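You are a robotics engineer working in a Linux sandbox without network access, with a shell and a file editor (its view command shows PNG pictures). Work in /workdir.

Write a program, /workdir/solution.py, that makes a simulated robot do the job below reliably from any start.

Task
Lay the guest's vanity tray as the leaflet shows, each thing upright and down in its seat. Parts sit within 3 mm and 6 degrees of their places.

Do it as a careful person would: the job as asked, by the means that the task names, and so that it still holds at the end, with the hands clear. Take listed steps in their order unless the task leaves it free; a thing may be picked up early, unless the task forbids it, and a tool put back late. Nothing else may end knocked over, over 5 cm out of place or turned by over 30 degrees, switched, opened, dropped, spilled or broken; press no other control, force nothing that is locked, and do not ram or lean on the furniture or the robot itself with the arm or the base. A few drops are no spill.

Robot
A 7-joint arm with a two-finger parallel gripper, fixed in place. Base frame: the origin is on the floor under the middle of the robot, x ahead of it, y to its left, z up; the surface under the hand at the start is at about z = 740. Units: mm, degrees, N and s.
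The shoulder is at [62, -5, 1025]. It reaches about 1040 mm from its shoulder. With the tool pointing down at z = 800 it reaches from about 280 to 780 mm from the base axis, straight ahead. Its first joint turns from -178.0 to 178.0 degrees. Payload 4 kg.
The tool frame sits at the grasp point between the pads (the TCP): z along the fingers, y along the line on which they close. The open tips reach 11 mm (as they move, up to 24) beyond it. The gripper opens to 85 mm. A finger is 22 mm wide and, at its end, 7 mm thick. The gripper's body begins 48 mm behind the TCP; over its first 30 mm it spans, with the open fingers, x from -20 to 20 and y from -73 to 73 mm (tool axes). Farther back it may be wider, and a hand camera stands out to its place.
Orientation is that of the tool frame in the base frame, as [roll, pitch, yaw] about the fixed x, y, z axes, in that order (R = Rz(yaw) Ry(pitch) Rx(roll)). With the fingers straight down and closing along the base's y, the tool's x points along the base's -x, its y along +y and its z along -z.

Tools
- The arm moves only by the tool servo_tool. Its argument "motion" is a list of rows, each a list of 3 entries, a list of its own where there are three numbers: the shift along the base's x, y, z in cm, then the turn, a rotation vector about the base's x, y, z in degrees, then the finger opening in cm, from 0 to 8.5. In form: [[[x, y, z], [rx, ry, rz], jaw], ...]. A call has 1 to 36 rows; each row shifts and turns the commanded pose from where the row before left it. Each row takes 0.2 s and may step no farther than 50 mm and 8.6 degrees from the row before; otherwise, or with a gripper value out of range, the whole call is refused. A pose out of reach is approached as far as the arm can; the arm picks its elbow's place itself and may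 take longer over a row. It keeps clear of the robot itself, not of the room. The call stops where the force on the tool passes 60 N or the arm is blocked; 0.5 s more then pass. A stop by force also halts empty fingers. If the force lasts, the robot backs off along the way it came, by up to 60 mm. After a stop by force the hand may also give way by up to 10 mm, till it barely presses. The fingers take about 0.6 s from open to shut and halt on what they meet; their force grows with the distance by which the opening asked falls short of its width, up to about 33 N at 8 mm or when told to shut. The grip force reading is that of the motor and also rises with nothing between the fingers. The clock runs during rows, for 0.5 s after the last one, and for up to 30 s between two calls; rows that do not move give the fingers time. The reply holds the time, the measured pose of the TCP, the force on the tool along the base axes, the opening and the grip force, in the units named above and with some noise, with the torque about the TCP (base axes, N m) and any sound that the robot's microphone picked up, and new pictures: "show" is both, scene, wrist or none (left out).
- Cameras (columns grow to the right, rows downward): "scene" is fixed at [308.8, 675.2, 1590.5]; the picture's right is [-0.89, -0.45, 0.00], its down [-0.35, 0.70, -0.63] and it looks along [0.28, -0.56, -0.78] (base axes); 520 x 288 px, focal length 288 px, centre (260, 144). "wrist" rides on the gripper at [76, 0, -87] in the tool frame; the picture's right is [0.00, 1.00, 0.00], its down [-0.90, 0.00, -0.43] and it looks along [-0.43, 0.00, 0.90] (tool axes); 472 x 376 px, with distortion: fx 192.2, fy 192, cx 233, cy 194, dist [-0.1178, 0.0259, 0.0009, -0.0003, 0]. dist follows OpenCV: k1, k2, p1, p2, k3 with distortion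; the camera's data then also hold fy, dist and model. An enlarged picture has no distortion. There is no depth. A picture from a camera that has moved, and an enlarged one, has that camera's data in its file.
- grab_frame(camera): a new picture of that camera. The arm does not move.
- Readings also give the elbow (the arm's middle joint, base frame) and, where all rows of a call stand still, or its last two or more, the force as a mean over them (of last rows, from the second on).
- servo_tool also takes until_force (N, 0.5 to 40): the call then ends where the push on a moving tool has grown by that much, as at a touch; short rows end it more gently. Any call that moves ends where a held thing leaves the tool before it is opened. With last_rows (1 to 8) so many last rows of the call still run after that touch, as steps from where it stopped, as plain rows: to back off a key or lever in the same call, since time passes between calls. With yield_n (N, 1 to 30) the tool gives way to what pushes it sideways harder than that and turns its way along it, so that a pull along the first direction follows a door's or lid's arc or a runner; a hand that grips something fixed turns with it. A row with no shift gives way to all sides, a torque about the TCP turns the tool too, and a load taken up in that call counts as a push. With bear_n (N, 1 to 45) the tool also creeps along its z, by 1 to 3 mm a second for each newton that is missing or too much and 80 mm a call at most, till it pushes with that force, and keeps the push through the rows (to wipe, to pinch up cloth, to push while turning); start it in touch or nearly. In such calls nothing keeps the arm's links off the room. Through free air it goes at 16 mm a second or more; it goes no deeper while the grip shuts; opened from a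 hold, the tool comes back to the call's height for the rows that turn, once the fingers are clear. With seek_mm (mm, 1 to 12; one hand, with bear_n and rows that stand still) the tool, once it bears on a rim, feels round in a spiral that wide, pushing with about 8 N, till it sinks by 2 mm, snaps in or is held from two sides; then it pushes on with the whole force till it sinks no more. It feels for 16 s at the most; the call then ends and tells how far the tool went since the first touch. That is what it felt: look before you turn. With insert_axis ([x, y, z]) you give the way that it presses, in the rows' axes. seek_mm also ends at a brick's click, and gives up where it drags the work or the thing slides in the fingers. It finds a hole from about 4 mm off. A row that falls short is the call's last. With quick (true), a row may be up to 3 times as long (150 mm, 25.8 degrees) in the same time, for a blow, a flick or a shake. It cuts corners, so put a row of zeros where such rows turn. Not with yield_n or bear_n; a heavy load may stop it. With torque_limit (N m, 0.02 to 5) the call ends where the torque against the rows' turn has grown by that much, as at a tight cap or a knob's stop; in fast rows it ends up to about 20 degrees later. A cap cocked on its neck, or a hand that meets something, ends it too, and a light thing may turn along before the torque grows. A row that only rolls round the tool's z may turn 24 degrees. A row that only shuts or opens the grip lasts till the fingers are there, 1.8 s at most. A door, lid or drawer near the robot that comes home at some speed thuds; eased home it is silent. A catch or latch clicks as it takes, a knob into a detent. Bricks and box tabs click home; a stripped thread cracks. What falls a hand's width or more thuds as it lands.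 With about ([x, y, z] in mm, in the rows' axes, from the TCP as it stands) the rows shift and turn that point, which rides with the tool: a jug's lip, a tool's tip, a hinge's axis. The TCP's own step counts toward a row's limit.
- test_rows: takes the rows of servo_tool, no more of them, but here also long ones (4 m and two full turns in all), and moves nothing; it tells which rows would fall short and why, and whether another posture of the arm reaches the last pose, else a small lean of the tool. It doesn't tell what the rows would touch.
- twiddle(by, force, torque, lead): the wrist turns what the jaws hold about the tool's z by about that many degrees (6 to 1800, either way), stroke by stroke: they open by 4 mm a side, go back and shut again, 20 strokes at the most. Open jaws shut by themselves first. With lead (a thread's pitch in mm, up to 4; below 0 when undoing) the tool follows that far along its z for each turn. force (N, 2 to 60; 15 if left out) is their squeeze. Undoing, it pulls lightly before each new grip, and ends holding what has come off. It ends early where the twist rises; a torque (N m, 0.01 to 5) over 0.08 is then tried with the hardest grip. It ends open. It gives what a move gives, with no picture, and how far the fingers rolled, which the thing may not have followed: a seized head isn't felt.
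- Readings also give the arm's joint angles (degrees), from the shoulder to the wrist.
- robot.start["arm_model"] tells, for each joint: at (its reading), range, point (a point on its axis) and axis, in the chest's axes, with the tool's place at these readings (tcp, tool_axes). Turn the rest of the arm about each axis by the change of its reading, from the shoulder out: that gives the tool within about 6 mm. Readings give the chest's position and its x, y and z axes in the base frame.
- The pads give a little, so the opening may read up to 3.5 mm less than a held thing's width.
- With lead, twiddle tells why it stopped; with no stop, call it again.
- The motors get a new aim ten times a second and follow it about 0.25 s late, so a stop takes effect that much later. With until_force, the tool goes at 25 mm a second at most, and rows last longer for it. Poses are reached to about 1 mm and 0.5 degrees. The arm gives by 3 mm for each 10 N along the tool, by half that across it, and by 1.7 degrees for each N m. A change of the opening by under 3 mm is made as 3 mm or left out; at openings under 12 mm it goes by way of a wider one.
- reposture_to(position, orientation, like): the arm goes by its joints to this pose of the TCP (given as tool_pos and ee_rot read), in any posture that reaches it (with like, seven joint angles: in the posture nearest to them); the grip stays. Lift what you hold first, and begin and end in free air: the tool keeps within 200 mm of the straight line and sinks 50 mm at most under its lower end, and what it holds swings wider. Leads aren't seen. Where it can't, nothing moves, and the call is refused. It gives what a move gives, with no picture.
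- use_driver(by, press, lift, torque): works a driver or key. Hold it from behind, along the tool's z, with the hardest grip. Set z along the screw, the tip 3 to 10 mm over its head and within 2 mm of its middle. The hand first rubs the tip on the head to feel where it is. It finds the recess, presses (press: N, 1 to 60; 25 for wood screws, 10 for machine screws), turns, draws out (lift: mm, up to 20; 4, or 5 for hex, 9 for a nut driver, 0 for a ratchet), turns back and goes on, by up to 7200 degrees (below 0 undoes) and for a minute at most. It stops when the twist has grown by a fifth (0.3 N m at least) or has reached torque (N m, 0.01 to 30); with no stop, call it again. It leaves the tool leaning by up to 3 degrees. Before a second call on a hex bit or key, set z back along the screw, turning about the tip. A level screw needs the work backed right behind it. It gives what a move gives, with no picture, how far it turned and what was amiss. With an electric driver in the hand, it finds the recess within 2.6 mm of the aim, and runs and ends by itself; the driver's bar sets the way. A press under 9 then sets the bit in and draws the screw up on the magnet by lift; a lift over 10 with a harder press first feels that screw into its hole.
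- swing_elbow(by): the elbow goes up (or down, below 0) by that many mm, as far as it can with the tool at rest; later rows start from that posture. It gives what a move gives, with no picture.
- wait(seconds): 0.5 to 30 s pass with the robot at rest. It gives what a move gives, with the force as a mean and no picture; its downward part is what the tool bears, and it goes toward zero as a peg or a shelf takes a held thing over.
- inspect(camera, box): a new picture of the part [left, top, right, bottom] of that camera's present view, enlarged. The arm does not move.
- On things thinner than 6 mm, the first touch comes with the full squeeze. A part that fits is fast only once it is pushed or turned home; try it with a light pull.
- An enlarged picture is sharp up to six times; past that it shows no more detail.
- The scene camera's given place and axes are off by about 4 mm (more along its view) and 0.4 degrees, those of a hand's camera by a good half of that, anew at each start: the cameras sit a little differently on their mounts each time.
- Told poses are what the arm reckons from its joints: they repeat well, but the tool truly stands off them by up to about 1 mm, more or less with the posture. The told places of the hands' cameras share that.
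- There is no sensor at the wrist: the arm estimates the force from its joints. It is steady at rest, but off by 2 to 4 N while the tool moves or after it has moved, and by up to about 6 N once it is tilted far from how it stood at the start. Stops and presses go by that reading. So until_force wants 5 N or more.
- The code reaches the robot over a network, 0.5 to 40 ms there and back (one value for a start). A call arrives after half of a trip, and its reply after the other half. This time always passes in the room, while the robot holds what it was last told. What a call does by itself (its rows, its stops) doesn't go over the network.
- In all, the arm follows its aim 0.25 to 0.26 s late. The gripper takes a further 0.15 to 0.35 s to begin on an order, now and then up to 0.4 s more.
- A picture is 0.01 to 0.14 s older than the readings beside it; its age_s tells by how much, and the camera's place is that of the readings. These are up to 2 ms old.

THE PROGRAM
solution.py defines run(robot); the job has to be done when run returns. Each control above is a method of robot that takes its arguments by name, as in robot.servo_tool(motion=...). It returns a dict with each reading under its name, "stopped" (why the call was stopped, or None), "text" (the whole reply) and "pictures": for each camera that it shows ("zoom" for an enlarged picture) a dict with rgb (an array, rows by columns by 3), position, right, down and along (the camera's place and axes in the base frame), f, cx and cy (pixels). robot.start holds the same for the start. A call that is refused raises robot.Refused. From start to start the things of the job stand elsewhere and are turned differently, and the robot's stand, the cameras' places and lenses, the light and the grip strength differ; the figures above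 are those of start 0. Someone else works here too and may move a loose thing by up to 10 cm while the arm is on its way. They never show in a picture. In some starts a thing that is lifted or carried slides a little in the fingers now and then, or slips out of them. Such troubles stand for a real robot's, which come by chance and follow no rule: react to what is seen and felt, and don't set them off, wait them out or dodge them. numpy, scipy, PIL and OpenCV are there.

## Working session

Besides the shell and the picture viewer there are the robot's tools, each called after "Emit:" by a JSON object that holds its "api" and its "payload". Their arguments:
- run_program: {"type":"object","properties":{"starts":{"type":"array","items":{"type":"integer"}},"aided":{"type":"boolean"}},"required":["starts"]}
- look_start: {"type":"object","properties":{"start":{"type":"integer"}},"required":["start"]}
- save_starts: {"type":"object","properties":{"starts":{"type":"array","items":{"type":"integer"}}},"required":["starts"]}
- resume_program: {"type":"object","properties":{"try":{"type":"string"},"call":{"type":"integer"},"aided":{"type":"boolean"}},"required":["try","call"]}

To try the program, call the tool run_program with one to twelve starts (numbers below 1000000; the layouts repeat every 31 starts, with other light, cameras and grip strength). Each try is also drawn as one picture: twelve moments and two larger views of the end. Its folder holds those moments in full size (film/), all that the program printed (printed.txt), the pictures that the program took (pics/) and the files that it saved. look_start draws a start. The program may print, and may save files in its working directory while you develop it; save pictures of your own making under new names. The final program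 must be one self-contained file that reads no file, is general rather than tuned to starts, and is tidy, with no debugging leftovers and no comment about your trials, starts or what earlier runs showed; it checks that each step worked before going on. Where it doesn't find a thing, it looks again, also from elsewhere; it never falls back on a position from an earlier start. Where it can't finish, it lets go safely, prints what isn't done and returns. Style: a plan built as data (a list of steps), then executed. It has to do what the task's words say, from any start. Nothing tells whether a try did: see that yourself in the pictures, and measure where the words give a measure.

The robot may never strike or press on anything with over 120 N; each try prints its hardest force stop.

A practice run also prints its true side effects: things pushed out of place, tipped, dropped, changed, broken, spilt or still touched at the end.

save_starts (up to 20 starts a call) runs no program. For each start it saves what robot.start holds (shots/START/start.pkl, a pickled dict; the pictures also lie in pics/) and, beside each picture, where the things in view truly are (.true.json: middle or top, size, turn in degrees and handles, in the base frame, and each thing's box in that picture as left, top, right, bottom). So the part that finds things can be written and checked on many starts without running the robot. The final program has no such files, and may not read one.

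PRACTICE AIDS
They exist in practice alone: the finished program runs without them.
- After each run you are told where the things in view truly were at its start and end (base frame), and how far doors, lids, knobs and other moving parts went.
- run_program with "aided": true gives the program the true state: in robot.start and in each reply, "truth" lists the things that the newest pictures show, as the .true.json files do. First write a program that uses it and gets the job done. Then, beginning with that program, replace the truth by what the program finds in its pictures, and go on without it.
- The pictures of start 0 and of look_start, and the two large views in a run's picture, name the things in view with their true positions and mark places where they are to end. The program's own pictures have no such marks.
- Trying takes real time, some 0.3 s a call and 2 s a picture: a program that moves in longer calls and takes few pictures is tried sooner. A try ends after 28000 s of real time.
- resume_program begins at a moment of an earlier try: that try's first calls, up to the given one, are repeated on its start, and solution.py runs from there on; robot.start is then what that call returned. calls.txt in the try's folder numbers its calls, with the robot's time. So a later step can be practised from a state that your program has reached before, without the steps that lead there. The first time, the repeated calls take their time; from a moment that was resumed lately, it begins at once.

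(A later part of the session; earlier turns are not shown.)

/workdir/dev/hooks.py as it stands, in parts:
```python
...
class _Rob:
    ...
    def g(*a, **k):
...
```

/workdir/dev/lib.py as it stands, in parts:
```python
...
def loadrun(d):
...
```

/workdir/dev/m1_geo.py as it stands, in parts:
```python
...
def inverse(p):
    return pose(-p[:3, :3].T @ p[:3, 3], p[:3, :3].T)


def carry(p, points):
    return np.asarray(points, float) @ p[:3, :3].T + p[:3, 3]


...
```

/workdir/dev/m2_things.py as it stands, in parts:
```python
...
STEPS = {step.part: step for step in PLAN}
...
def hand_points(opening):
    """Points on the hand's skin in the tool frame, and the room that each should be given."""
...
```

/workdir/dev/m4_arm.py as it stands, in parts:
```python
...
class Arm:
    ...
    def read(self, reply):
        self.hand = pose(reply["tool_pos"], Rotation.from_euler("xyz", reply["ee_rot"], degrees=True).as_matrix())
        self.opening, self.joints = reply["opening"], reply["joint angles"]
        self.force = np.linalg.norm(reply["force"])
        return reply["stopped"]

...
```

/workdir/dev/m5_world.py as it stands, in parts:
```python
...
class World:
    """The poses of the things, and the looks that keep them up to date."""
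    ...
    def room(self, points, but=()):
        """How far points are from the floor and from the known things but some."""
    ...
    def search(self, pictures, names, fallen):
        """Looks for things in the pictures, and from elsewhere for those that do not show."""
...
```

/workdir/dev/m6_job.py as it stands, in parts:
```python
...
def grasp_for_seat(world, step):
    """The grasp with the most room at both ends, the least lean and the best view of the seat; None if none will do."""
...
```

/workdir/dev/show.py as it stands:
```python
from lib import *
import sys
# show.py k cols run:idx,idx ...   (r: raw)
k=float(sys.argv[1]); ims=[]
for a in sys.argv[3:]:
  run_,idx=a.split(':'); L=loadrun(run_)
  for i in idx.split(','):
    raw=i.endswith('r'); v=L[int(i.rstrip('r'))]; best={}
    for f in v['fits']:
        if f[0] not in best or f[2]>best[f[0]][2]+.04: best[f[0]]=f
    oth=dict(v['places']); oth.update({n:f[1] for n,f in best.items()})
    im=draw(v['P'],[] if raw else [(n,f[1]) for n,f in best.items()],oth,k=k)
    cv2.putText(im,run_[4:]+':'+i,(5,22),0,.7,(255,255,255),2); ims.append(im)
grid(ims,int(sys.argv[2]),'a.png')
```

```bash
cd /workdir/runs; sed -n '/NOTE DROP/,$p' 057_start166/dbg.txt | grep -v 'fit ' | sed -n '/^trace/,$p' | cut -c1-200 | head -45; echo; sed -n '/NOTE DROP/,$p' 057_start166/dbg.txt | grep 'fit lotion' | sed -n 10,40p | cut -c1-170; echo ======; sed -n '/NOTE DROP/,$p' 057_start160/dbg.txt | grep -v 'fit ' | sed -n '/^trace/,$p' | cut -c1-200 | head -36
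```

```text
trace lotion miniature
  #122 t=210 8 [651.0, 19.4, 904.6] [-179.9, 0.1, 123.9] F [1.7, -0.1, -1.1] op 85.2 J-21,56,-58,64,46,80,94  
  #123 pic 40
  #124 t=213 13 [697.2, 16.0, 903.8] [-179.9, 0.1, 44.0] F [-0.5, -0.7, -0.4] op 85.2 J-12,57,-41,49,33,82,26  
  #125 pic 41
  #126 t=216 15 [697.0, -35.1, 904.6] [-179.9, -0.1, -46.1] F [-0.9, 0.4, -0.2] op 85.2 J-12,54,-23,50,19,78,-52  
  #127 pic 42
  #128 t=220 13 [651.0, -40.3, 904.1] [-179.9, -0.1, -125.9] F [0.1, 0.6, -1.1] op 85.2 J-7,45,-8,65,6,70,-125  
  #129 pic 43
move_aside lotion miniature
grasp_for_table lotion miniature
   NOTE lean 60 opening 50.2 target [630.0, 325.0, 744.0] yaw 119.7 tilt 0.0
approach lotion miniature
  #130 t=236 35 [670.5, -9.9, 904.3] [179.7, 30.1, 85.1] F [1.1, -0.7, 0.1] op 50.4 J2,57,-28,53,50,90,55  
  #131 pic 44
  #132 t=237 4 [671.5, -9.6, 801.2] [179.8, 30.2, 85.0] F [-0.1, 0.2, -0.7] op 50.4 J2,64,-27,58,53,81,48  
  #133 pic 45
  #134 t=238 1 [671.9, -8.3, 802.5] [180.0, 29.7, 85.1] F [-1.5, -0.5, -0.3] op 50.4 J1,64,-27,57,52,81,49  
  #135 t=240 8 until=8 [671.4, -8.2, 776.3] [-180.0, 29.7, 85.2] F [-1.7, -0.5, -0.7] op 50.4 J2,66,-27,58,53,79,48  
take lotion miniature
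  #136 t=246 1 [671.2, -7.9, 777.7] [-179.9, 29.7, 86.0] F [-1.2, 0.0, 0.3] op 31.6 J2,66,-27,59,53,79,48  
      TRUTH vanity tray [666.0, 13.0, 751.0] yaw -93.0 tilt 0 [740.0, 762.0] was [662.0, 14.0, 751.0]
      TRUTH divider strip [659.0, 15.0, 764.0] yaw -93.0 tilt 0 [746.0, 782.0] was [655.0, 15.0, 764.0]
      TRUTH soap rest [720.0, 60.0, 758.0] yaw -93.0 tilt 0 [746.0, 770.0] was [717.0, 61.0, 758.0]
      TRUTH guest soap [720.0, 61.0, 766.0] yaw -92.0 tilt 0 [750.0, 782.0] was [717.0, 61.0, 766.0]
      MOVED lotion miniature [673.0, -12.0, 759.0] yaw 177.0 tilt 91 [742.0, 775.0] was [671.0, -12.0, 759.0]
MISHAP take the fingers did not close on the lotion miniature
free_hand
  #137 t=247 1 [671.2, -8.0, 776.4] [-179.9, 29.7, 85.5] F [-0.1, -0.2, -1.8] op 41.6 J2,66,-27,58,53,79,48  
  #138 t=249 8 [671.2, -8.4, 904.9] [-179.9, 29.7, 85.5] F [0.0, -1.4, 0.5] op 41.6 J2,57,-29,53,50,90,56  
take_stock
  #139 t=254 23 [489.0, -177.8, 1020.3] [-179.9, -19.8, -19.8] F [1.0, -0.4, -0.2] op 85.2 J-45,11,-26,103,6,46,-3  
  #140 pic 46
  #141 t=256 8 [512.4, 91.1, 1020.6] [179.9, -19.8, 9.8] F [-0.1, -0.8, -0.6] op 85.2 J-20,13,-39,103,14,47,-14  
  #142 pic 47
  #143 t=258 8 [397.9, 333.8, 1020.5] [-179.7, -19.8, 39.9] F [-0.4, -0.6, -0.4] op 85.2 J6,17,-50,101,23,49,-25  
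  #144 pic 48
review
  #145 t=264 21 [674.1, -25.8, 904.5] [-180.0, -0.2, -79.0] F [-0.9, -0.2, -0.1] op 85.2 J-7,49,-12,58,10,73,-82  
  #146 pic 49
  #147 t=267 13 [705.2, 14.8, 904.3] [179.9, 0.0, 1.4] F [0.2, -1.5, 1.0] op 85.2 J-8,56,-28,47,23,80,-11  
  #148 pic 50
  #149 t=270 13 [670.7, 50.9, 904.1] [-180.0, -0.2, 81.4] F [0.5, 0.4, -0.8] op 85.2 J-12,55,-44,58,35,79,56  
  #150 pic 51
seated guest soap

      fit lotion miniature (5, 5, 3, 0, 0, 8) q=0.09/0.05 [673.0, 6.7, 743.0] yaw 0.0 tilt 0.0 by [-5.1, -0.1, -1.0]
      fit lotion miniature (5, 5, 3, 0, 0, 8) q=0.65/0.37 [668.1, -51.4, 758.3] yaw 175.4 tilt 90.0 by [-2.4, 0.8, 1.6]
      fit lotion miniature (5, 5, 3, 0, 0, 8) q=0.33/0.20 [666.6, -49.5, 753.6] yaw 168.2 tilt 68.0 by [-1.3, -1.4, -2.2]
      fit lotion miniature (5, 5, 3, 0, 0, 8) q=0.22/0.13 [668.5, -20.2, 752.0] yaw 158.0 tilt 45.0 by [1.0, 0.3, -1.0]
      fit lotion miniature (5, 5, 3, 0, 0, 8) q=0.16/0.09 [668.8, -5.0, 748.1] yaw 143.3 tilt 22.0 by [-0.4, -3.9, -0.6]
      fit lotion miniature (5, 5, 3, 0, 0, 8) q=0.07/0.04 [670.8, -38.2, 743.4] yaw 0.0 tilt 0.0 by [-4.8, 2.3, -0.6]
      fit lotion miniature (5, 5, 3, 0, 0, 8) q=0.41/0.22 [675.5, 31.2, 759.1] yaw -5.4 tilt 90.0 by [6.2, 0.1, 2.4]
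      fit lotion miniature (5, 5, 3, 0, 0, 8) q=0.24/0.15 [674.2, 25.1, 755.4] yaw 0.7 tilt 68.0 by [7.4, 3.3, -0.4]
      fit lotion miniature (5, 5, 3, 0, 0, 8) q=0.26/0.16 [668.6, -44.5, 757.9] yaw 152.2 tilt 45.0 by [3.3, -0.5, 5.0]
      fit lotion miniature (5, 5, 3, 0, 0, 8) q=0.18/0.11 [666.7, -31.5, 747.7] yaw 43.4 tilt 22.0 by [1.2, 1.9, -1.0]
      fit lotion miniature (5, 5, 3, 0, 0, 8) q=0.12/0.06 [656.5, -50.1, 742.7] yaw -0.0 tilt 0.0 by [0.1, -1.0, -1.3]
      fit lotion miniature (5, 5, 3, 0, 0, 8) q=0.65/0.37 [668.1, -51.4, 758.3] yaw 175.4 tilt 90.0 by [-3.6, -3.3, 1.6]
      fit lotion miniature (5, 5, 3, 0, 0, 8) q=0.19/0.12 [675.9, 24.7, 756.7] yaw -13.5 tilt 68.0 by [-0.9, 4.7, 0.9]
      fit lotion miniature (5, 5, 3, 0, 0, 8) q=0.17/0.11 [671.1, -45.2, 751.6] yaw -165.4 tilt 45.0 by [-4.7, -3.4, -1.3]
      fit lotion miniature (5, 5, 3, 0, 0, 8) q=0.14/0.08 [671.1, -34.4, 751.7] yaw -39.6 tilt 22.0 by [2.5, 0.4, 3.0]
      fit lotion miniature (5, 5, 6, 10, 10, 10) q=0.42/0.24 [673.3, 30.4, 751.8] yaw -2.3 tilt 79.5 by [1.7, -0.4, -5.2]
      fit lotion miniature (5, 5, 6, 10, 10, 10) q=0.66/0.37 [668.1, -51.3, 758.2] yaw 175.4 tilt 89.8 by [0.0, 0.0, -0.1]
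      fit lotion miniature (5, 5, 6, 10, 10, 10) q=0.66/0.37 [668.1, -51.3, 758.2] yaw 175.4 tilt 89.8 by [0.0, 0.0, -0.1]
      fit lotion miniature (5, 5, 6, 10, 10, 10) q=0.66/0.37 [668.1, -51.3, 758.2] yaw 175.4 tilt 89.8 by [0.0, 0.0, -0.1]
      fit lotion miniature (5, 5, 6, 10, 10, 10) q=0.43/0.24 [673.5, 30.1, 750.8] yaw -2.7 tilt 78.6 by [-2.0, -1.1, -8.3]
      fit lotion miniature (3, 3, 3, 6, 6, 3) q=0.66/0.37 [668.1, -51.3, 758.2] yaw 175.4 tilt 89.8 by [-0.0, 0.0, -0.0]
      fit lotion miniature (5, 5, 0, 0, 0, 5) q=0.73/0.47 [668.9, -50.9, 758.3] yaw 175.4 tilt 90.0 by [0.8, 0.5, 0.0]
      fit lotion miniature (5, 5, 0, 0, 0, 5) q=0.74/0.47 [668.9, -50.9, 758.3] yaw 175.4 tilt 90.0 by [1.0, 2.4, 0.0]
      fit lotion miniature (5, 5, 0, 0, 0, 5) q=0.81/0.54 [668.6, -50.0, 758.3] yaw 175.4 tilt 90.0 by [-0.3, 0.9, 0.0]
      fit lotion miniature (5, 5, 0, 0, 0, 5) q=0.81/0.54 [668.6, -50.0, 758.3] yaw 175.4 tilt 90.0 by [0.0, 4.0, 0.0]
      fit lotion miniature (5, 5, 3, 0, 0, 8) q=0.11/0.06 [664.5, 20.6, 742.2] yaw 0.0 tilt 0.0 by [1.6, 0.2, -1.8]
      fit lotion miniature (5, 5, 3, 0, 0, 8) q=0.44/0.28 [676.8, 30.8, 758.7] yaw -3.9 tilt 90.0 by [1.5, 4.3, 2.0]
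      fit lotion miniature (5, 5, 3, 0, 0, 8) q=0.33/0.19 [673.1, -49.6, 754.7] yaw -175.3 tilt 68.0 by [1.5, 0.1, -1.0]
      fit lotion miniature (5, 5, 3, 0, 0, 8) q=0.17/0.10 [672.9, -20.6, 752.4] yaw -173.3 tilt 45.0 by [0.2, 0.8, -0.5]
      fit lotion miniature (5, 5, 3, 0, 0, 8) q=0.15/0.10 [677.9, 5.6, 749.7] yaw -60.8 tilt 22.0 by [-0.9, 0.7, 0.9]
      fit lotion miniature (5, 5, 3, 0, 0, 8) q=0.09/0.05 [677.2, 4.0, 743.1] yaw 0.0 tilt 0.0 by [-3.0, -1.3, -0.9]
======
trace lotion miniature
  #109 t=186 7 [533.3, -15.2, 905.1] [-180.0, 0.1, 119.5] F [0.6, 0.0, 0.1] op 84.8 J-36,45,-61,92,41,68,85  
  #110 pic 38
  #111 t=189 13 [578.9, -23.0, 905.1] [-179.9, 0.1, 39.5] F [0.4, 1.6, 2.4] op 84.8 J-24,41,-39,82,27,65,20  
  #112 pic 39
  #113 t=193 15 [574.2, -74.7, 904.5] [-179.7, 0.1, -50.3] F [1.0, 0.7, 1.4] op 84.8 J-18,36,-17,83,11,61,-50  
  #114 pic 40
  #115 t=196 13 [526.6, -73.0, 905.1] [-179.9, 0.1, -130.3] F [-1.0, 0.0, 0.7] op 84.8 J-7,29,3,93,-1,56,-119  
  #116 pic 41
move_aside lotion miniature
grasp_for_table lotion miniature
   NOTE lean -90 opening 38.2 target [613.2, 393.7, 756.7] yaw -54.6 tilt 90.0
approach lotion miniature
  #117 t=209 21 [560.8, -48.6, 904.9] [-180.0, -0.1, 5.2] F [1.4, -0.8, 0.1] op 38.4 J-24,37,-31,86,21,62,-6  
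  #118 pic 42
  #119 t=211 4 [560.2, -48.7, 796.2] [-180.0, -0.1, 5.1] F [1.4, -0.6, 1.8] op 38.4 J-21,46,-26,93,25,46,-10  
  #120 pic 43
  #121 t=213 7 until=8 [561.2, -48.5, 778.5] [-179.9, 0.0, 5.1] F [1.0, -0.6, 3.1] op 38.4 J-21,48,-26,93,27,45,-11 stopped in row 7: 
MISHAP approach the fingers met something on the way to the lotion miniature
free_hand
  #122 t=214 1 [561.3, -48.5, 778.5] [-179.9, 0.0, 5.1] F [1.5, 0.1, 1.6] op 48.4 J-21,48,-26,93,27,45,-11  
      TRUTH divider strip [600.0, 101.0, 764.0] yaw 105.0 tilt 0 [746.0, 782.0] was [600.0, 99.0, 764.0]
  #123 t=217 8 [560.6, -49.2, 904.9] [-179.9, 0.0, 5.1] F [1.0, -1.8, -0.3] op 48.4 J-24,37,-30,86,20,61,-5  
take_stock
  #124 t=219 9 [488.4, -178.7, 1020.4] [179.8, -20.1, -19.7] F [0.0, -1.6, 2.2] op 85.2 J-48,12,-30,103,8,46,-4  
  #125 pic 44
  #126 t=221 8 [512.5, 90.3, 1020.1] [179.6, -20.2, 10.2] F [-0.1, -2.3, 1.3] op 85.2 J-23,13,-42,104,16,46,-15  
  #127 pic 45
  #128 t=224 8 [398.0, 335.2, 1019.8] [-179.9, -19.9, 39.9] F [-0.9, 0.0, 1.7] op 85.2 J5,18,-52,101,25,50,-27  
  #129 pic 46
review
  #130 t=229 20 [617.4, 65.5, 904.8] [179.8, 0.2, -69.2] F [1.1, -0.1, 1.6] op 85.2 J-2,42,-16,72,12,67,-84  
  #131 pic 47
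  #132 t=232 13 [643.0, 109.7, 904.3] [179.8, 0.0, 10.9] F [-0.9, -0.2, 1.4] op 85.2 J-5,49,-35,64,27,73,-16  
  #133 pic 48
  #134 t=235 13 [604.4, 141.8, 904.6] [179.8, 0.1, 91.1] F [0.5, -1.9, 0.3] op 85.2 J-10,51,-54,72,41,75,48  
```

```bash
cd /workdir/dev; cat m1_geo.py; python3 show.py 1.3 2 057_start166:44,45r 057_start160:42,43r
```

```text
# ---------------------------------------------------------------- geometry

def unit(v):
    return v / np.maximum(np.linalg.norm(v, axis=-1, keepdims=True), 1e-9)


def turn(*rotvec):
    return Rotation.from_rotvec(rotvec, degrees=True).as_matrix()


def rotvec(matrix):
    return Rotation.from_matrix(matrix).as_rotvec(degrees=True)


def pose(place=(0, 0, 0), axes=None):
    out = np.eye(4)
    out[:3, 3] = place
    if axes is not None:
        out[:3, :3] = axes
    return out


def flat(x, y, z, yaw=0.0):
    return pose((x, y, z), turn(0, 0, yaw))


def inverse(p):
    return pose(-p[:3, :3].T @ p[:3, 3], p[:3, :3].T)


def carry(p, points):
    return np.asarray(points, float) @ p[:3, :3].T + p[:3, 3]


def shifted(p, by):
    return pose(p[:3, 3] + by, p[:3, :3])


def yaw_of(p):
    return np.degrees(np.arctan2(p[1, 0], p[0, 0]))


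def tilt_of(p):
    return np.degrees(np.arccos(np.clip(p[2, 2], -1, 1)))


def wrap(angle, period=360.0):
    return (angle + period / 2) % period - period / 2


class Solid:
    """An upright prism. An outline is a radius or a pair of half sides.

    A hole goes down to `floor`, and its mouth is chamfered down by `lead`.
    """

    def __init__(self, outline, z0, z1, hole=None, floor=None, lead=0.0, at=(0, 0), rounding=0.0):
        self.outline, self.z0, self.z1, self.rounding = outline, z0, z1, rounding
        self.hole, self.floor, self.lead = hole, z0 if floor is None else floor, lead
        self.at = np.array([at[0], at[1], 0.0])

    @staticmethod
    def ring(outline, step):
        """Points along an outline and their outward normals."""
        if np.isscalar(outline):
            count = 4 * int(np.ceil(1.6 * outline / step))
            angle = (np.arange(count) + 0.5) * 2 * np.pi / count
            normal = np.stack([np.cos(angle), np.sin(angle), 0 * angle], 1)
            return outline * normal, normal
        points, normals = [], []
        for axis in (0, 1):
            count = int(np.ceil(2 * outline[1 - axis] / step))
            for side in (-1, 1):
                p, n = np.zeros((count, 3)), np.zeros((count, 3))
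                p[:, 1 - axis] = ((2 * np.arange(count) + 1) / count - 1) * max(outline[1 - axis] - 1, 0.5)
                p[:, axis], n[:, axis] = side * outline[axis], side
                points.append(p)
                normals.append(n)
        return np.vstack(points), np.vstack(normals)

    def edges(self, eye, step):
        """Points on edges and contours as seen from eye, their tangents, and points just off them."""
        eye = eye - self.at
        r = self.rounding
        points, normals = self.ring(np.subtract(self.outline, r), step)
        found = [(points + z * UP, normals, np.tile(cap, (len(points), 1)))
                 for z, cap in ((self.z1 - r, UP), (self.z0 + r, -UP))]
        heights = np.linspace(self.z0 + r, self.z1 - r, int((self.z1 - self.z0) / step) + 2)[1:-1, None] * UP
        core = np.subtract(self.outline, r)
        if np.isscalar(core):
            bearing = np.arctan2(eye[1], eye[0])
            spread = np.arccos(min(self.outline / max(np.hypot(eye[0], eye[1]), 1e-6), 1.0))
            for side in (-1, 1):
                a = bearing + side * spread
                faces = [np.array([np.cos(a + d), np.sin(a + d), 0]) for d in (0, -0.3, 0.3)]
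                found.append((core * faces[0] + heights, *(np.tile(f, (len(heights), 1)) for f in faces[1:])))
        else:
            for sx, sy in ((1, 1), (1, -1), (-1, 1), (-1, -1)):
                faces = ([sx, 0.0, 0], [0, sy, 0.0])
                found.append(([sx * core[0], sy * core[1], 0] + heights, *(np.tile(f, (len(heights), 1)) for f in faces)))
        points, first, second = (np.vstack(column) for column in zip(*found))
        tangent, outward = unit(np.cross(first, second)), unit(first + second)
        sight = unit(eye - points)
        contour = np.sum(first * sight, 1) * np.sum(second * sight, 1) < 0
        across = unit(np.cross(tangent, sight))
        across *= np.sign(np.sum(across * outward, 1, keepdims=True))
        outward = np.where(contour[:, None], across, outward)
        keep = contour | (r < 2)
        points = points + r * outward
        probes = np.where(keep[:, None], points + 0.3 * outward, [0, 0, (self.z0 + self.z1) / 2])
        if self.hole is not None:
            ring, normals = self.ring(self.hole, step)
            along = np.cross(normals, UP)
            points = np.vstack([points, ring + (self.z1 - self.lead) * UP, ring + self.floor * UP])
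            probes = np.vstack([probes, ring + (self.z1 + 0.3) * UP, ring - 0.3 * normals + (self.floor + 0.3) * UP])
            tangent = np.vstack([tangent, along, along])
        return points + self.at, tangent, probes + self.at

    @staticmethod
    def span(outline, origin, rays):
        """Where rays enter and leave an endless prism."""
        if np.isscalar(outline):
            a = np.maximum(np.sum(rays[:, :2] ** 2, 1), 1e-9)
            b = rays[:, :2] @ origin[:2]
            square = b * b - a * (origin[:2] @ origin[:2] - outline ** 2)
            root = np.sqrt(np.maximum(square, 0))
            return (-b - root) / a, (-b + root) / a
        low = (-np.array(outline) - origin[:2]) / rays[:, :2]
        high = (np.array(outline) - origin[:2]) / rays[:, :2]
        return np.minimum(low, high).max(1), np.maximum(low, high).min(1)

    def hides(self, eye, points, grow=0.0):
        """Which points lie behind this solid, grown by `grow`, as seen from eye."""
        rays = points - eye
        rays = np.where(np.abs(rays) < 1e-6, 1e-6, rays)
        origin = eye - self.at
        low, high = (self.z0 - grow - origin[2]) / rays[:, 2], (self.z1 + grow - origin[2]) / rays[:, 2]
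        enter, leave = self.span(np.add(self.outline, grow), origin, rays)
        enter = np.maximum(np.maximum(enter, np.minimum(low, high)), 0)
        leave = np.minimum(np.minimum(leave, np.maximum(low, high)), 1)
        hidden = leave > enter
        if self.hole is not None:
            hole_in, hole_out = self.span(np.subtract(self.hole, grow), origin, rays)
            lowest = origin[2] + np.minimum(enter * rays[:, 2], leave * rays[:, 2])
            hidden &= (hole_in > enter) | (hole_out < leave) | (lowest < self.floor - 0.01)
        return hidden

    def distance(self, points):
        """How far points are from this solid; below 0 inside it."""
        p = points - self.at

        def beyond(outline):
            if np.isscalar(outline):
                return np.hypot(p[:, 0], p[:, 1]) - outline
            return joined(np.abs(p[:, 0]) - outline[0], np.abs(p[:, 1]) - outline[1])

        def joined(a, b):
            return np.hypot(np.maximum(a, 0), np.maximum(b, 0)) + np.minimum(np.maximum(a, b), 0)

        gap = joined(beyond(self.outline), np.maximum(p[:, 2] - self.z1, self.z0 - p[:, 2]))
        if self.hole is not None:
            gap = np.maximum(gap, -np.maximum(beyond(self.hole), self.floor - p[:, 2]))
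        return gap

    @cached_property
    def hull(self):
        """Points round the foot, the waist and the top."""
        ring = self.ring(self.outline, max(np.max(self.outline) / 10, 7))[0]
        if not np.isscalar(self.outline):
            corners = np.array([[1, 1, 0], [1, -1, 0], [-1, 1, 0], [-1, -1, 0]])
            ring = np.vstack([ring, corners * [*np.subtract(self.outline, 0.3 * self.rounding), 0]])
        return np.vstack([ring + self.at + z * UP for z in np.linspace(self.z0, self.z1, 3)])
```

View /workdir/v/a.png

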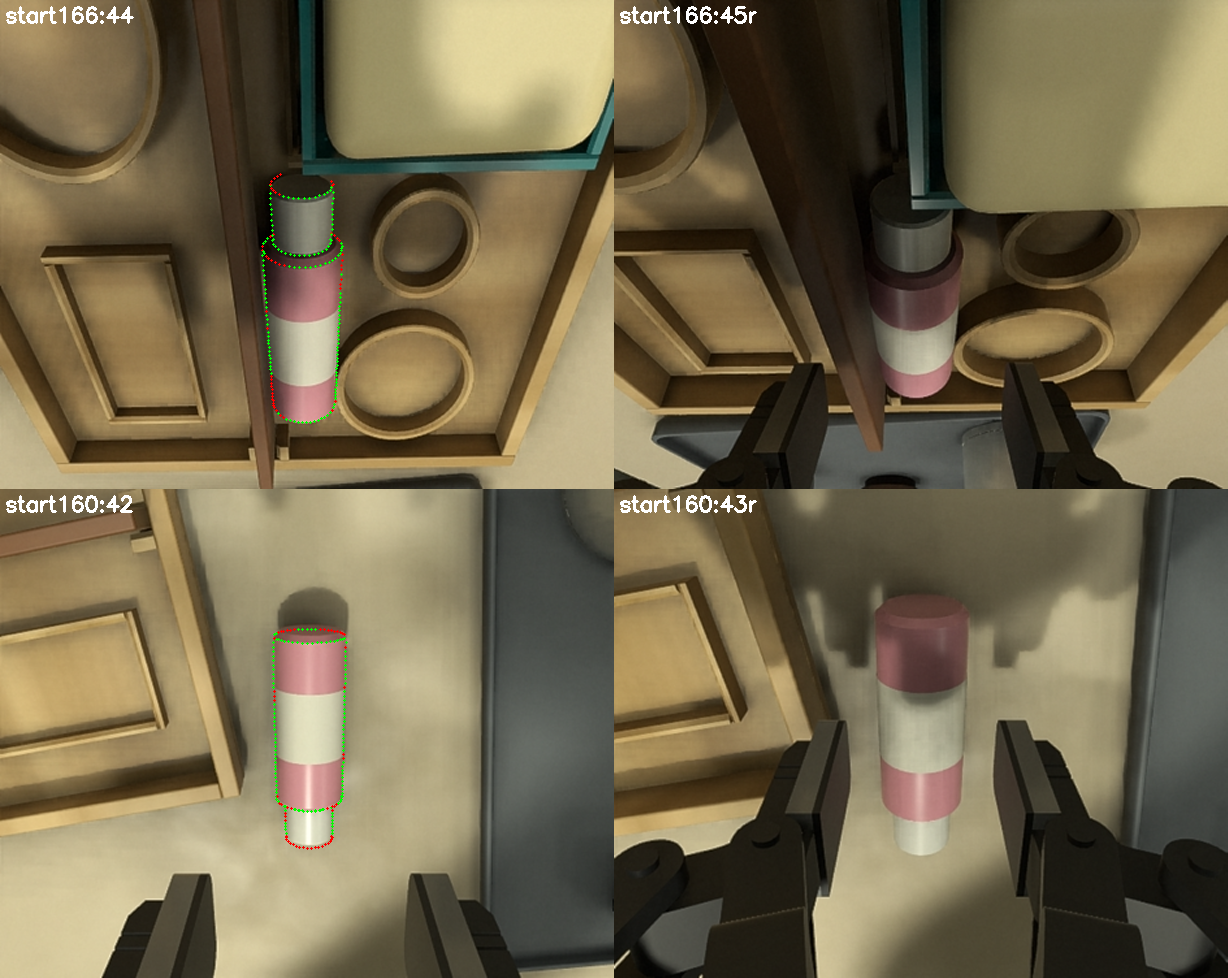

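```bash
cd /workdir/runs; python3 - <<'E'
import glob,re
n=0
for f in sorted(glob.glob('*/dbg.txt')):
    L=open(f).read().split('\n'); part=None; ctx=None
    for i,l in enumerate(L):
        if l.startswith('take '): part=l[5:]; t0=i; 
        if 'MISHAP' in l and 'slipped' in l:
            calls=[x for x in L[t0:i] if x.startswith('  #') and ' pic ' not in x]
            pos=lambda x: [float(v) for v in re.search(r'\[([^\]]*)\]',x).group(1).split(',')]
            try: a,b=pos(calls[0]),pos(calls[-1])
            except Exception: continue
            mv=[x for x in L[i-3:i+60] if 'MOVED '+part in x]
            print(f[:-8],part[:8],l.split()[1],'call',len(calls),'up %.0f out %.0f'%(b[2]-a[2],((b[0]-a[0])**2+(b[1]-a[1])**2)**.5), re.sub(r' was.*','',mv[-1].split(part)[1]) if mv else '')
E
grep -l slipped */printed.txt | wc -l
```

```text
011_start12 divider  put call 2 up 38 out 1 
011_start12 divider  put call 2 up 38 out 0 
011_start12 cotton j put call 2 up 54 out 1 
011_start14 pumice s put call 2 up 33 out 1 
013_start12 pumice s put call 2 up 41 out 0 
013_start18 rinsing  put call 2 up 84 out 5 
013_start19 guest so put call 2 up 55 out 0 
014_start2 cotton j put call 2 up 86 out 1 
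014_start3 divider  tip_over call 2 up 133 out 1 
014_start3 divider  tip_over call 2 up 132 out 1 
016_start7 divider  put call 3 up 40 out 176 
016_start7 guest so put call 3 up 48 out 127 
016_start7 lotion m set_down call 3 up 81 out 17 
016_start8 pumice s set_down call 3 up 105 out 148 
018_start14 divider  tip_over call 2 up 82 out 1  [605.0, 133.0, 763.0] yaw -106.0 tilt 73 [746.0, 779.0]
018_start14 divider  tip_over call 2 up 124 out 1 
019_start16 cotton j put call 2 up 52 out 5 
020_start33 pumice s put call 2 up 48 out 1 
021_start41 guest so put call 2 up 56 out 1 
021_start43 guest so put call 2 up 48 out 1 
023_start46 divider  put call 2 up 40 out 1 
023_start50 cotton j put call 2 up 61 out 4 
024_start46 soap res put call 2 up 50 out 9 
024_start67 pumice s put call 2 up 41 out 0 
024_start69 cotton j put call 2 up 80 out 0 
024_start70 guest so put call 2 up 55 out 0 
024_start70 cotton j put call 2 up 99 out 1 
024_start72 divider  put call 2 up 40 out 1 
025_start95 pumice s put call 2 up 57 out 0 
026_start99 lotion m set_down call 2 up 64 out 1 
027_start99 cotton j put call 2 up 80 out 0 
029_start124 pumice s put call 3 up 49 out 58 
030_start124 rinsing  put call 2 up 80 out 1  [772.0, -55.0, 768.0] yaw -164.0 tilt 90 [736.0, 800.0]
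030_start136 soap res put call 2 up 57 out 1 
030_start142 soap res put call 3 up 58 out 90 
035_start131 rinsing  put call 2 up 114 out 1  [616.0, 43.0, 776.0] yaw -174.0 tilt 104 [733.0, 820.0]
044_start131 soap res put call 2 up 58 out 0 
045_start14 soap res set_down call 3 up 49 out 206 
045_start9 divider  lay call 3 up 39 out 106 
048_start14 divider  tip_over call 4 up 284 out 106 
048_start25 divider  tip_over call 3 up 150 out 44 
048_start29 divider  tip_over call 3 up 234 out 46  [174.0, 166.0, 3.0] yaw -18.0 tilt 90 [0.0, 6.0]
049_start14 divider  set_down call 2 up 42 out 0 
049_start29 divider  set_down call 3 up 25 out 18 
057_start178 lotion m set_down call 3 up 41 out 134 
057_start178 guest so set_down call 3 up 56 out 143 
51
```

```bash
cd /workdir/runs; sed -n '/NOTE DROP/,$p' 057_start169/dbg.txt | sed -n '/^trace/,$p' | grep -E 'pic|6, 6, 3|MISHAP|^trace|^approach|0, 0, 0, [05]\)' | cut -c1-150 | head -44; echo =====;  sed -n '/NOTE DROP/,$p' 057_start178/dbg.txt | sed -n '/^trace/,$p' | grep -vE 'fit (divider|soap|guest|vanity|cotton|jar|pumice|rins)|8\) q|10\) q|^seated|spot' | cut -c1-175 | head -34;  sed -n '/NOTE DROP/,$p' 057_start178/dbg.txt | grep -B9 -m1 'did not close' | cut -c1-175
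```

```text
trace lotion miniature
  #104 pic 35
  #106 pic 36
  #108 pic 37
  #110 pic 38
      fit lotion miniature (3, 3, 3, 6, 6, 3) q=0.50/0.32 [624.0, 20.1, 744.3] yaw 0.0 tilt 0.3 by [0.0, 0.0, -0.0]
MISHAP trace the lotion miniature cannot be made out
  #112 pic 39
  #114 pic 40
  #116 pic 41
      fit rinsing cup (4, 4, 0, 0, 0, 0) q=0.88/0.69 [693.2, -90.6, 743.8] yaw 0.0 tilt 0.0 by [0.2, -0.1, 0.0]
      fit cotton jar (4, 4, 0, 0, 0, 0) q=0.75/0.54 [709.5, -183.7, 741.9] yaw 0.0 tilt 0.0 by [0.1, 0.1, 0.0]
      fit jar stopper (4, 4, 0, 0, 0, 0) q=0.91/0.57 [621.3, -198.6, 742.1] yaw 0.0 tilt 0.0 by [0.1, 0.0, 0.0]
  #118 pic 42
  #120 pic 43
  #122 pic 44
      fit lotion miniature (0.4, 0.4, 0, 0, 0, 0) q=0.16/0.09 [637.5, 113.8, 746.0] yaw -93.8 tilt 0.0 by [-0.0, -0.0, 0.0]
trace lotion miniature
  #124 pic 45
  #126 pic 46
  #128 pic 47
  #130 pic 48
      fit lotion miniature (3, 3, 3, 6, 6, 3) q=0.49/0.31 [623.9, 20.1, 744.6] yaw 0.3 tilt 0.3 by [-0.0, 0.0, -0.0]
approach lotion miniature
  #132 pic 49
      fit lotion miniature (5, 5, 0, 0, 0, 0) q=0.46/0.26 [624.2, 19.8, 744.0] yaw 0.1 tilt 0.0 by [0.2, -0.1, 0.0]
      fit lotion miniature (5, 5, 0, 0, 0, 0) q=0.46/0.26 [624.2, 19.8, 744.0] yaw 0.1 tilt 0.0 by [7.8, -0.0, 0.0]
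      fit lotion miniature (3, 3, 0, 0, 0, 0) q=0.49/0.25 [623.0, 19.7, 740.0] yaw 0.1 tilt 0.0 by [-1.2, -0.1, 0.0]
  #134 pic 50
      fit lotion miniature (5, 5, 0, 0, 0, 0) q=0.39/0.22 [621.8, 19.6, 740.0] yaw 0.1 tilt 0.0 by [-1.2, -0.1, 0.0]
      fit lotion miniature (5, 5, 0, 0, 0, 0) q=0.34/0.20 [611.5, 18.0, 740.0] yaw 0.1 tilt 0.0 by [7.0, -1.7, 0.0]
  #135 pic 51
MISHAP approach the lotion miniature is gone from its place
  #139 pic 52
  #141 pic 53
  #143 pic 54
      fit cotton jar (4, 4, 0, 0, 0, 0) q=0.77/0.53 [709.5, -183.7, 741.9] yaw 0.0 tilt 0.0 by [0.0, 0.1, 0.0]
      fit jar stopper (4, 4, 0, 0, 0, 0) q=0.92/0.59 [621.4, -198.7, 742.1] yaw 0.0 tilt 0.0 by [0.1, -0.0, 0.0]
      fit rinsing cup (4, 4, 0, 0, 0, 0) q=0.91/0.71 [693.2, -90.5, 743.8] yaw 0.0 tilt 0.0 by [0.0, 0.1, 0.0]
  #145 pic 55
  #147 pic 56
  #149 pic 57
      fit lotion miniature (0.4, 0.4, 0, 0, 0, 0) q=0.17/0.09 [637.7, 113.8, 746.0] yaw -93.8 tilt 0.0 by [0.1, 0.1, 0.0]
trace lotion miniature
=====
trace lotion miniature
  #125 t=215 8 [655.5, 196.4, 903.8] [180.0, -0.2, 141.9] F [-0.5, 0.5, -1.3] op 85.2 J2,56,-42,53,34,80,105  
  #126 pic 42
  #127 t=218 13 [682.2, 203.1, 904.8] [-179.8, 0.0, 61.6] F [0.5, -0.3, -0.5] op 85.2 J9,57,-27,43,22,82,33  
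  #128 pic 43
  #129 t=222 15 [692.5, 174.3, 904.4] [-179.8, 0.2, -28.3] F [0.3, 0.2, 0.8] op 85.2 J11,55,-11,43,9,81,-47  
  #130 pic 44
  #131 t=225 13 [666.6, 163.4, 903.8] [-179.8, 0.1, -108.1] F [-1.1, 0.9, -1.0] op 85.2 J17,50,5,54,-4,75,-120  
  #132 pic 45
      fit lotion miniature (3, 3, 3, 6, 6, 3) q=0.71/0.40 [667.8, 178.7, 759.7] yaw -48.1 tilt 0.3 by [-0.0, -0.0, 0.1]
move_aside lotion miniature
grasp_for_table lotion miniature
   NOTE lean 0 opening 50.2 target [530.0, 470.0, 744.0] yaw -75.0 tilt 0.0
approach lotion miniature
  #133 t=241 19 [668.2, 178.7, 904.3] [179.5, -0.4, 16.1] F [0.7, -0.1, -0.3] op 50.5 J8,52,-20,52,17,76,-9  
  #134 pic 46
      fit lotion miniature (5, 5, 0, 0, 0, 0) q=0.82/0.50 [667.5, 179.2, 759.7] yaw -103.5 tilt 0.3 by [-0.3, 0.5, 0.0]
      fit lotion miniature (5, 5, 0, 0, 0, 0) q=0.32/0.22 [657.0, 174.0, 759.7] yaw -103.5 tilt 0.3 by [5.2, -0.2, 0.0]
  #135 t=244 3 [668.2, 179.2, 869.5] [179.9, -0.2, 16.4] F [0.2, 1.3, -0.8] op 50.5 J8,54,-20,55,17,72,-9  
  #136 pic 47
      fit lotion miniature (5, 5, 0, 0, 0, 0) q=0.75/0.49 [667.2, 179.4, 759.7] yaw -103.5 tilt 0.3 by [-0.3, 0.2, 0.0]
      fit lotion miniature (5, 5, 0, 0, 0, 0) q=0.28/0.19 [655.2, 173.5, 759.7] yaw -103.5 tilt 0.3 by [6.7, -0.1, 0.0]
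  #137 t=247 12 until=8 [667.1, 180.1, 825.2] [179.9, -0.2, 16.4] F [-0.6, 0.7, -0.7] op 50.5 J7,57,-21,58,19,67,-10  
take lotion miniature
  #138 t=248 1 [666.9, 180.1, 824.9] [179.9, -0.2, 16.4] F [-0.6, 0.8, -0.8] op 26.0 J7,57,-21,58,19,67,-10  
      TRUTH lotion miniature [667.0, 180.0, 799.0] yaw -84.0 tilt 1 [758.0, 840.0] was [667.0, 178.0, 799.0]
set_down
  #139 t=250 4 [667.8, 180.0, 865.8] [179.9, -0.3, 16.4] F [-0.1, 1.3, 0.0] op 18.8 J7,54,-21,55,18,72,-10  
      TRUTH lotion miniature [668.0, 180.0, 812.0] yaw -83.0 tilt 0 [771.0, 853.0] was [667.0, 180.0, 799.0]
  #140 t=251 14 [610.4, 302.1, 865.8] [179.6, -0.2, 28.3] F [0.0, 0.6, 0.4] op 16.0 J19,54,-22,57,19,71,-11 stopped in row 7: 
      STOP stopped in row 7: the held thing left the tool; the commanded pose is now the measured one
      TRUTH vanity tray [618.0, 201.0, 751.0] yaw -94.0 tilt 0 [740.0, 762.0] was [619.0, 199.0, 751.0]
      MOVED divider strip [610.0, 202.0, 764.0] yaw -94.0 tilt 4 [746.0, 782.0] was [612.0, 200.0, 764.0]
      TRUTH soap rest [673.0, 248.0, 758.0] yaw -94.0 tilt 0 [746.0, 770.0] was [673.0, 245.0, 758.0]
      fit lotion miniature (5, 5, 0, 0, 0, 5) q=0.76/0.50 [627.7, 151.9, 758.7] yaw -178.4 tilt 74.4 by [-0.0, 2.6, 0.0]
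  #264 t=496 10 until=8 [626.9, 207.3, 783.6] [-180.0, 14.3, 91.7] F [0.0, 1.1, 0.1] op 50.5 J22,59,-10,61,23,68,53  
take lotion miniature
  #265 t=502 1 [627.0, 207.0, 783.9] [180.0, 14.3, 91.3] F [-0.1, 1.0, -0.1] op 31.2 J22,59,-10,60,23,68,52  
      TRUTH vanity tray [622.0, 201.0, 751.0] yaw -90.0 tilt 0 [740.0, 762.0] was [618.0, 201.0, 751.0]
      TRUTH divider strip [615.0, 201.0, 764.0] yaw -90.0 tilt 1 [746.0, 782.0] was [610.0, 202.0, 764.0]
      TRUTH soap rest [673.0, 250.0, 758.0] yaw -91.0 tilt 0 [746.0, 770.0] was [673.0, 248.0, 758.0]
      TRUTH guest soap [674.0, 250.0, 766.0] yaw -91.0 tilt 0 [750.0, 782.0] was [673.0, 248.0, 766.0]
      MOVED lotion miniature [630.0, 187.0, 769.0] yaw -128.0 tilt 74 [743.0, 795.0] was [627.0, 189.0, 769.0]
MISHAP take the fingers did not close on the lotion miniature
```

```bash
cd /workdir/dev; cat t_lean2.py; echo ------; cat t_tr2.py | head -40; echo ------; cat t_grasp.py | head -30; python3 - <<'E'
from lib import *
L=loadrun('057_start169'); print(L[36]['T']['lotion miniature'])
E
df -h /workdir | tail -1; du -sh /workdir/runs
```

```text
from lib import *
import sys
new_spot=spot; NEW={n:THINGS[n].ways for n in THINGS}
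src=open('old/c9/m3_vision.py').read(); exec(src[src.index('def spot('):src.index('def fit_any_way')].replace('def spot(','def old_spot('))
def truth(vs,n):
    for v in vs:
        for t in v['truth'] or []:
            if t['name']==n: return t
for run in sys.argv[1:]:
    try: L=loadrun(run)
    except Exception as e: continue
    i=0; seen=set()
    while i<len(L)-3 and 'stack' in L[0]:
        v=L[i]
        if v['stack']==['take_stock'] and all(x['stack']==['take_stock'] for x in L[i:i+3]):
            for n in STEPS:
                t=truth(L[i:i+3],n)
                if n not in v['places'] and t and t['centre'][2]>700 and (n,tuple(t['centre'])) not in seen:
                    seen.add((n,tuple(t['centre']))); out=[]
                    for f in (old_spot,new_spot):
                        THINGS[n].ways=NEW[n] if f is new_spot or THINGS[n].height<60 else ((90,0,0),); t0=time.process_time()
                        fs=[p for x in L[i:i+3] for p in f(x['P'],n,v['places'],lambda p: inset(v['table'],p)>8,True)]
                        m,p=max(fs,key=lambda a:a[0],default=(0,np.eye(4)))
                        out.append('%.0f %d %.2f %.1f'%(np.linalg.norm(carry(p,THINGS[n].middle)-t['centre']),tilt_of(p),m,time.process_time()-t0))
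                    print(run,n.split()[1],t['tilt'],*out,flush=True)
            i+=3; continue
        i+=1
------
from t_trace import *
import t_trace, lib
G=lib.__dict__
f0=G['fit_edges']
def fe(pictures,name,guess,spread,others,frame=None):
    f=f0(pictures,name,guess,spread,others,frame)
    if len(pictures)>1: print('   guess tilt %.0f ->'%tilt_of(guess),np.round(carry(f.pose,THINGS[name].middle),1),'tilt %.0f yaw %.0f q %.2f s %.2f n %d m %.0f'%(tilt_of(f.pose),yaw_of(f.pose),f.quality,f.score,f.count,f.count*(f.score-.25)))
    return f
G['fit_edges']=fe
for a in sys.argv[1:]:
    d,i=a.split(':')
    for d_,i_,V,name,f in traces([d]):
        if i_==int(i):
            print(a,V[-1]['T'].get(name)); 
            try: redo(V,name)
            except Mishap as m: print(m)
------
from lib import *
import sys
def world_at(v):
    w=World.__new__(World); w.places=dict(v['places']); w.laid=dict(v['laid']); w.table=v['table']; w.spots=v['spots']; w.tried=[]; w.bumps=[]; w.ledges={}; w.vague=set(); return w
for d in sorted(glob.glob('/workdir/runs/026*')):
    L=loadrun(d.split('/')[-1]); seen=set()
    for i,v in enumerate(L):
        if 'move_aside' in v['stack'] and 'approach' in v['stack'] and v['fits']:
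            n=v['fits'][0][0]; p=v['places'].get(n)
            if p is None or (n,tuple((p[:3,3]//15))) in seen or 'strip' in n: continue
            seen.add((n,tuple((p[:3,3]//15)))); w=world_at(v); out=[]
            for ledge in (0,754)[:1+('lotion' in n)]:
                w.ledges={n:ledge}; t=time.process_time(); g=grasp_for_table(w,n)
                out.append('none' if g is None else 'w%.0f h%.0f tip%.0f steep%.0f ->tilt%.0f %.0fs'%(g.width,carry(g.grip,tip_reach(g.width)*UP)[2],lowest_tip(p@g.grip,g.width),180-tilt_of(p@g.grip),tilt_of(g.target),time.process_time()-t))
            print(d[23:],n[:9],'tilt%.0f'%tilt_of(p),' | '.join(out))
{'name': 'lotion miniature', 'centre': [625.0, 21.0, 803.0], 'size': [26.0, 26.0, 82.0], 'yaw': -72.0, 'tilt': 0, 'foot_top_z': [762.0, 844.0]}
/dev/vda        252G   12G   70G  15% /
9.9G	/workdir/runs
```

```bash
cd /workdir/dev; cat t_trace.py; cat > t_nom.py <<'E'
from lib import *
import sys
def world_at(v):
    w=World.__new__(World); w.places=dict(v['places']); w.laid=dict(v['laid']); w.table=v['table']; w.spots=v['spots']; w.tried=[]; w.bumps=[]; w.ledges={}; w.vague=set()
    w.mount=inverse(v['hand'])@v['P'].told
    class A: hand=v['hand']
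    w.arm=A; return w
if __name__=='__main__':
  R={}
  for d in sorted(glob.glob('/workdir/runs/'+sys.argv[1]+'*')):
    try: L=loadrun(d.split('/')[-1])
    except Exception: continue
    seen=set()
    for i,v in enumerate(L):
        if v['stack']==['lay','approach'] and v['fits']:
            n=v['fits'][0][0]
            if n in seen or n not in v['places']: continue
            seen.add(n); w=world_at(v); st=STEPS[n]; g=grasp_for_seat(w,st)
            if g is None: print(d,n,'none'); continue
            f=lambda hand,op,but: w.room(carry(hand,hand_points(op)[0]),but).min()
            R.setdefault(n,[]).append((f(w.places[n]@g.grip,g.opening,[n]),f(w.places[n]@g.grip,g.width,[n]),f(g.target@g.grip,st.width+8,[n,st.base])))
  for n in R: print(n,len(R[n]),np.round(np.min(R[n],0),1),np.round(np.median(R[n],0),1))
E
ls -d ../runs/*/log.pkl | cut -d/ -f3 | cut -c1-3 | uniq -c | tr '\n' ' '; time python3 t_nom.py 02[45]
```

```text
from lib import *
import sys,os
# offline benchmark of trace on logged pictures
def traces(pats):
    for pat in pats:
        for d in sorted(glob.glob('/workdir/runs/'+pat+'*')):
            if not os.path.exists(d+'/log.pkl'): continue
            d=os.path.basename(d); L=loadrun(d); i=0
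            while i<len(L):
                if 'trace' in L[i].get('stack',[]):
                    j=i
                    while j+1<len(L) and 'trace' in L[j+1]['stack'] and not [f for f in L[j]['fits'] if f[4][3]>=3 and f[4][0]==2 and not any(g[1] is f[1] or np.allclose(g[1],f[1]) for g in L[j+1]['fits'])]: j+=1
                    f=[f for f in L[j]['fits'] if f[4][3]>=3]
                    if f: yield d,i,L[i:j+1],f[0][0],f
                    i=j
                i+=1
class A: pass
def redo(V,name):
    w=World.__new__(World); w.places=dict(V[0]['places']); w.laid=dict(V[0]['laid']); w.vague={name}; w.bumps=[]
    w.views_of=lambda *a,**k:[v['P'] for v in V]
    w.trace(name); return w.places[name]
if __name__=='__main__':
    for d,i,V,name,f in traces(sys.argv[1:]):
        T=V[-1]['T'].get(name); old=tidied(name,f[-1][1])
        if T is None: print(d,i,name,'no truth'); continue
        t=time.time()
        try: p=redo(V,name)
        except Mishap as m: print(d,i,name,'MISHAP',T['centre'],T['tilt']); continue
        m=carry(p,THINGS[name].middle); tt=T['tilt']
        if THINGS[name].solids[-1].hole is None and len(THINGS[name].solids)==1: tt=min(tt,180-tt)
        bad=np.linalg.norm(m-T['centre'])>3.5 or abs(tilt_of(p)-tt)>6
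        print(d,i,len(V),name,'err',np.round(m-T['centre'],1),'tilt %.0f true %d'%(tilt_of(p),tt),'axis',np.round(p[:2,2],1) if tt>20 else '','BAD' if bad else '','%.0fs'%(time.time()-t),flush=True)
      1 004       1 005      12 006       2 007       8 009       8 010       6 011       8 013       4 014       4 016       4 017       4 018       4 019      10 020       5 021       4 022       4 023      12 024      12 025       6 026       3 027       3 029      12 030       2 032       1 034       6 035       8 043       8 044       6 045       1 047       6 048       6 049       6 050       1 054       1 055       1 056       6 057 divider strip 24 [10.7 10.  12. ] [10.7 10.  12. ]
soap rest 24 [19.1 12.5 16.3] [19.1 12.5 16.3]
guest soap 24 [15.9 11.   8.9] [19.6 15.   9.3]
lotion miniature 24 [22.6 22.6  6.9] [35.4 35.   7.9]
cotton jar 24 [10.1 12.3 10.4] [17.4 19.  11.7]
jar stopper 24 [17.7 15.9 24.1] [17.8 16.  26. ]
pumice stone 24 [10.7  6.6  9.7] [14.8 10.6 10.3]
rinsing cup 24 [35.9 40.7 22.8] [61.  54.  32.4]
real	1m18.234s
user	1m17.283s
sys	0m0.284s
```

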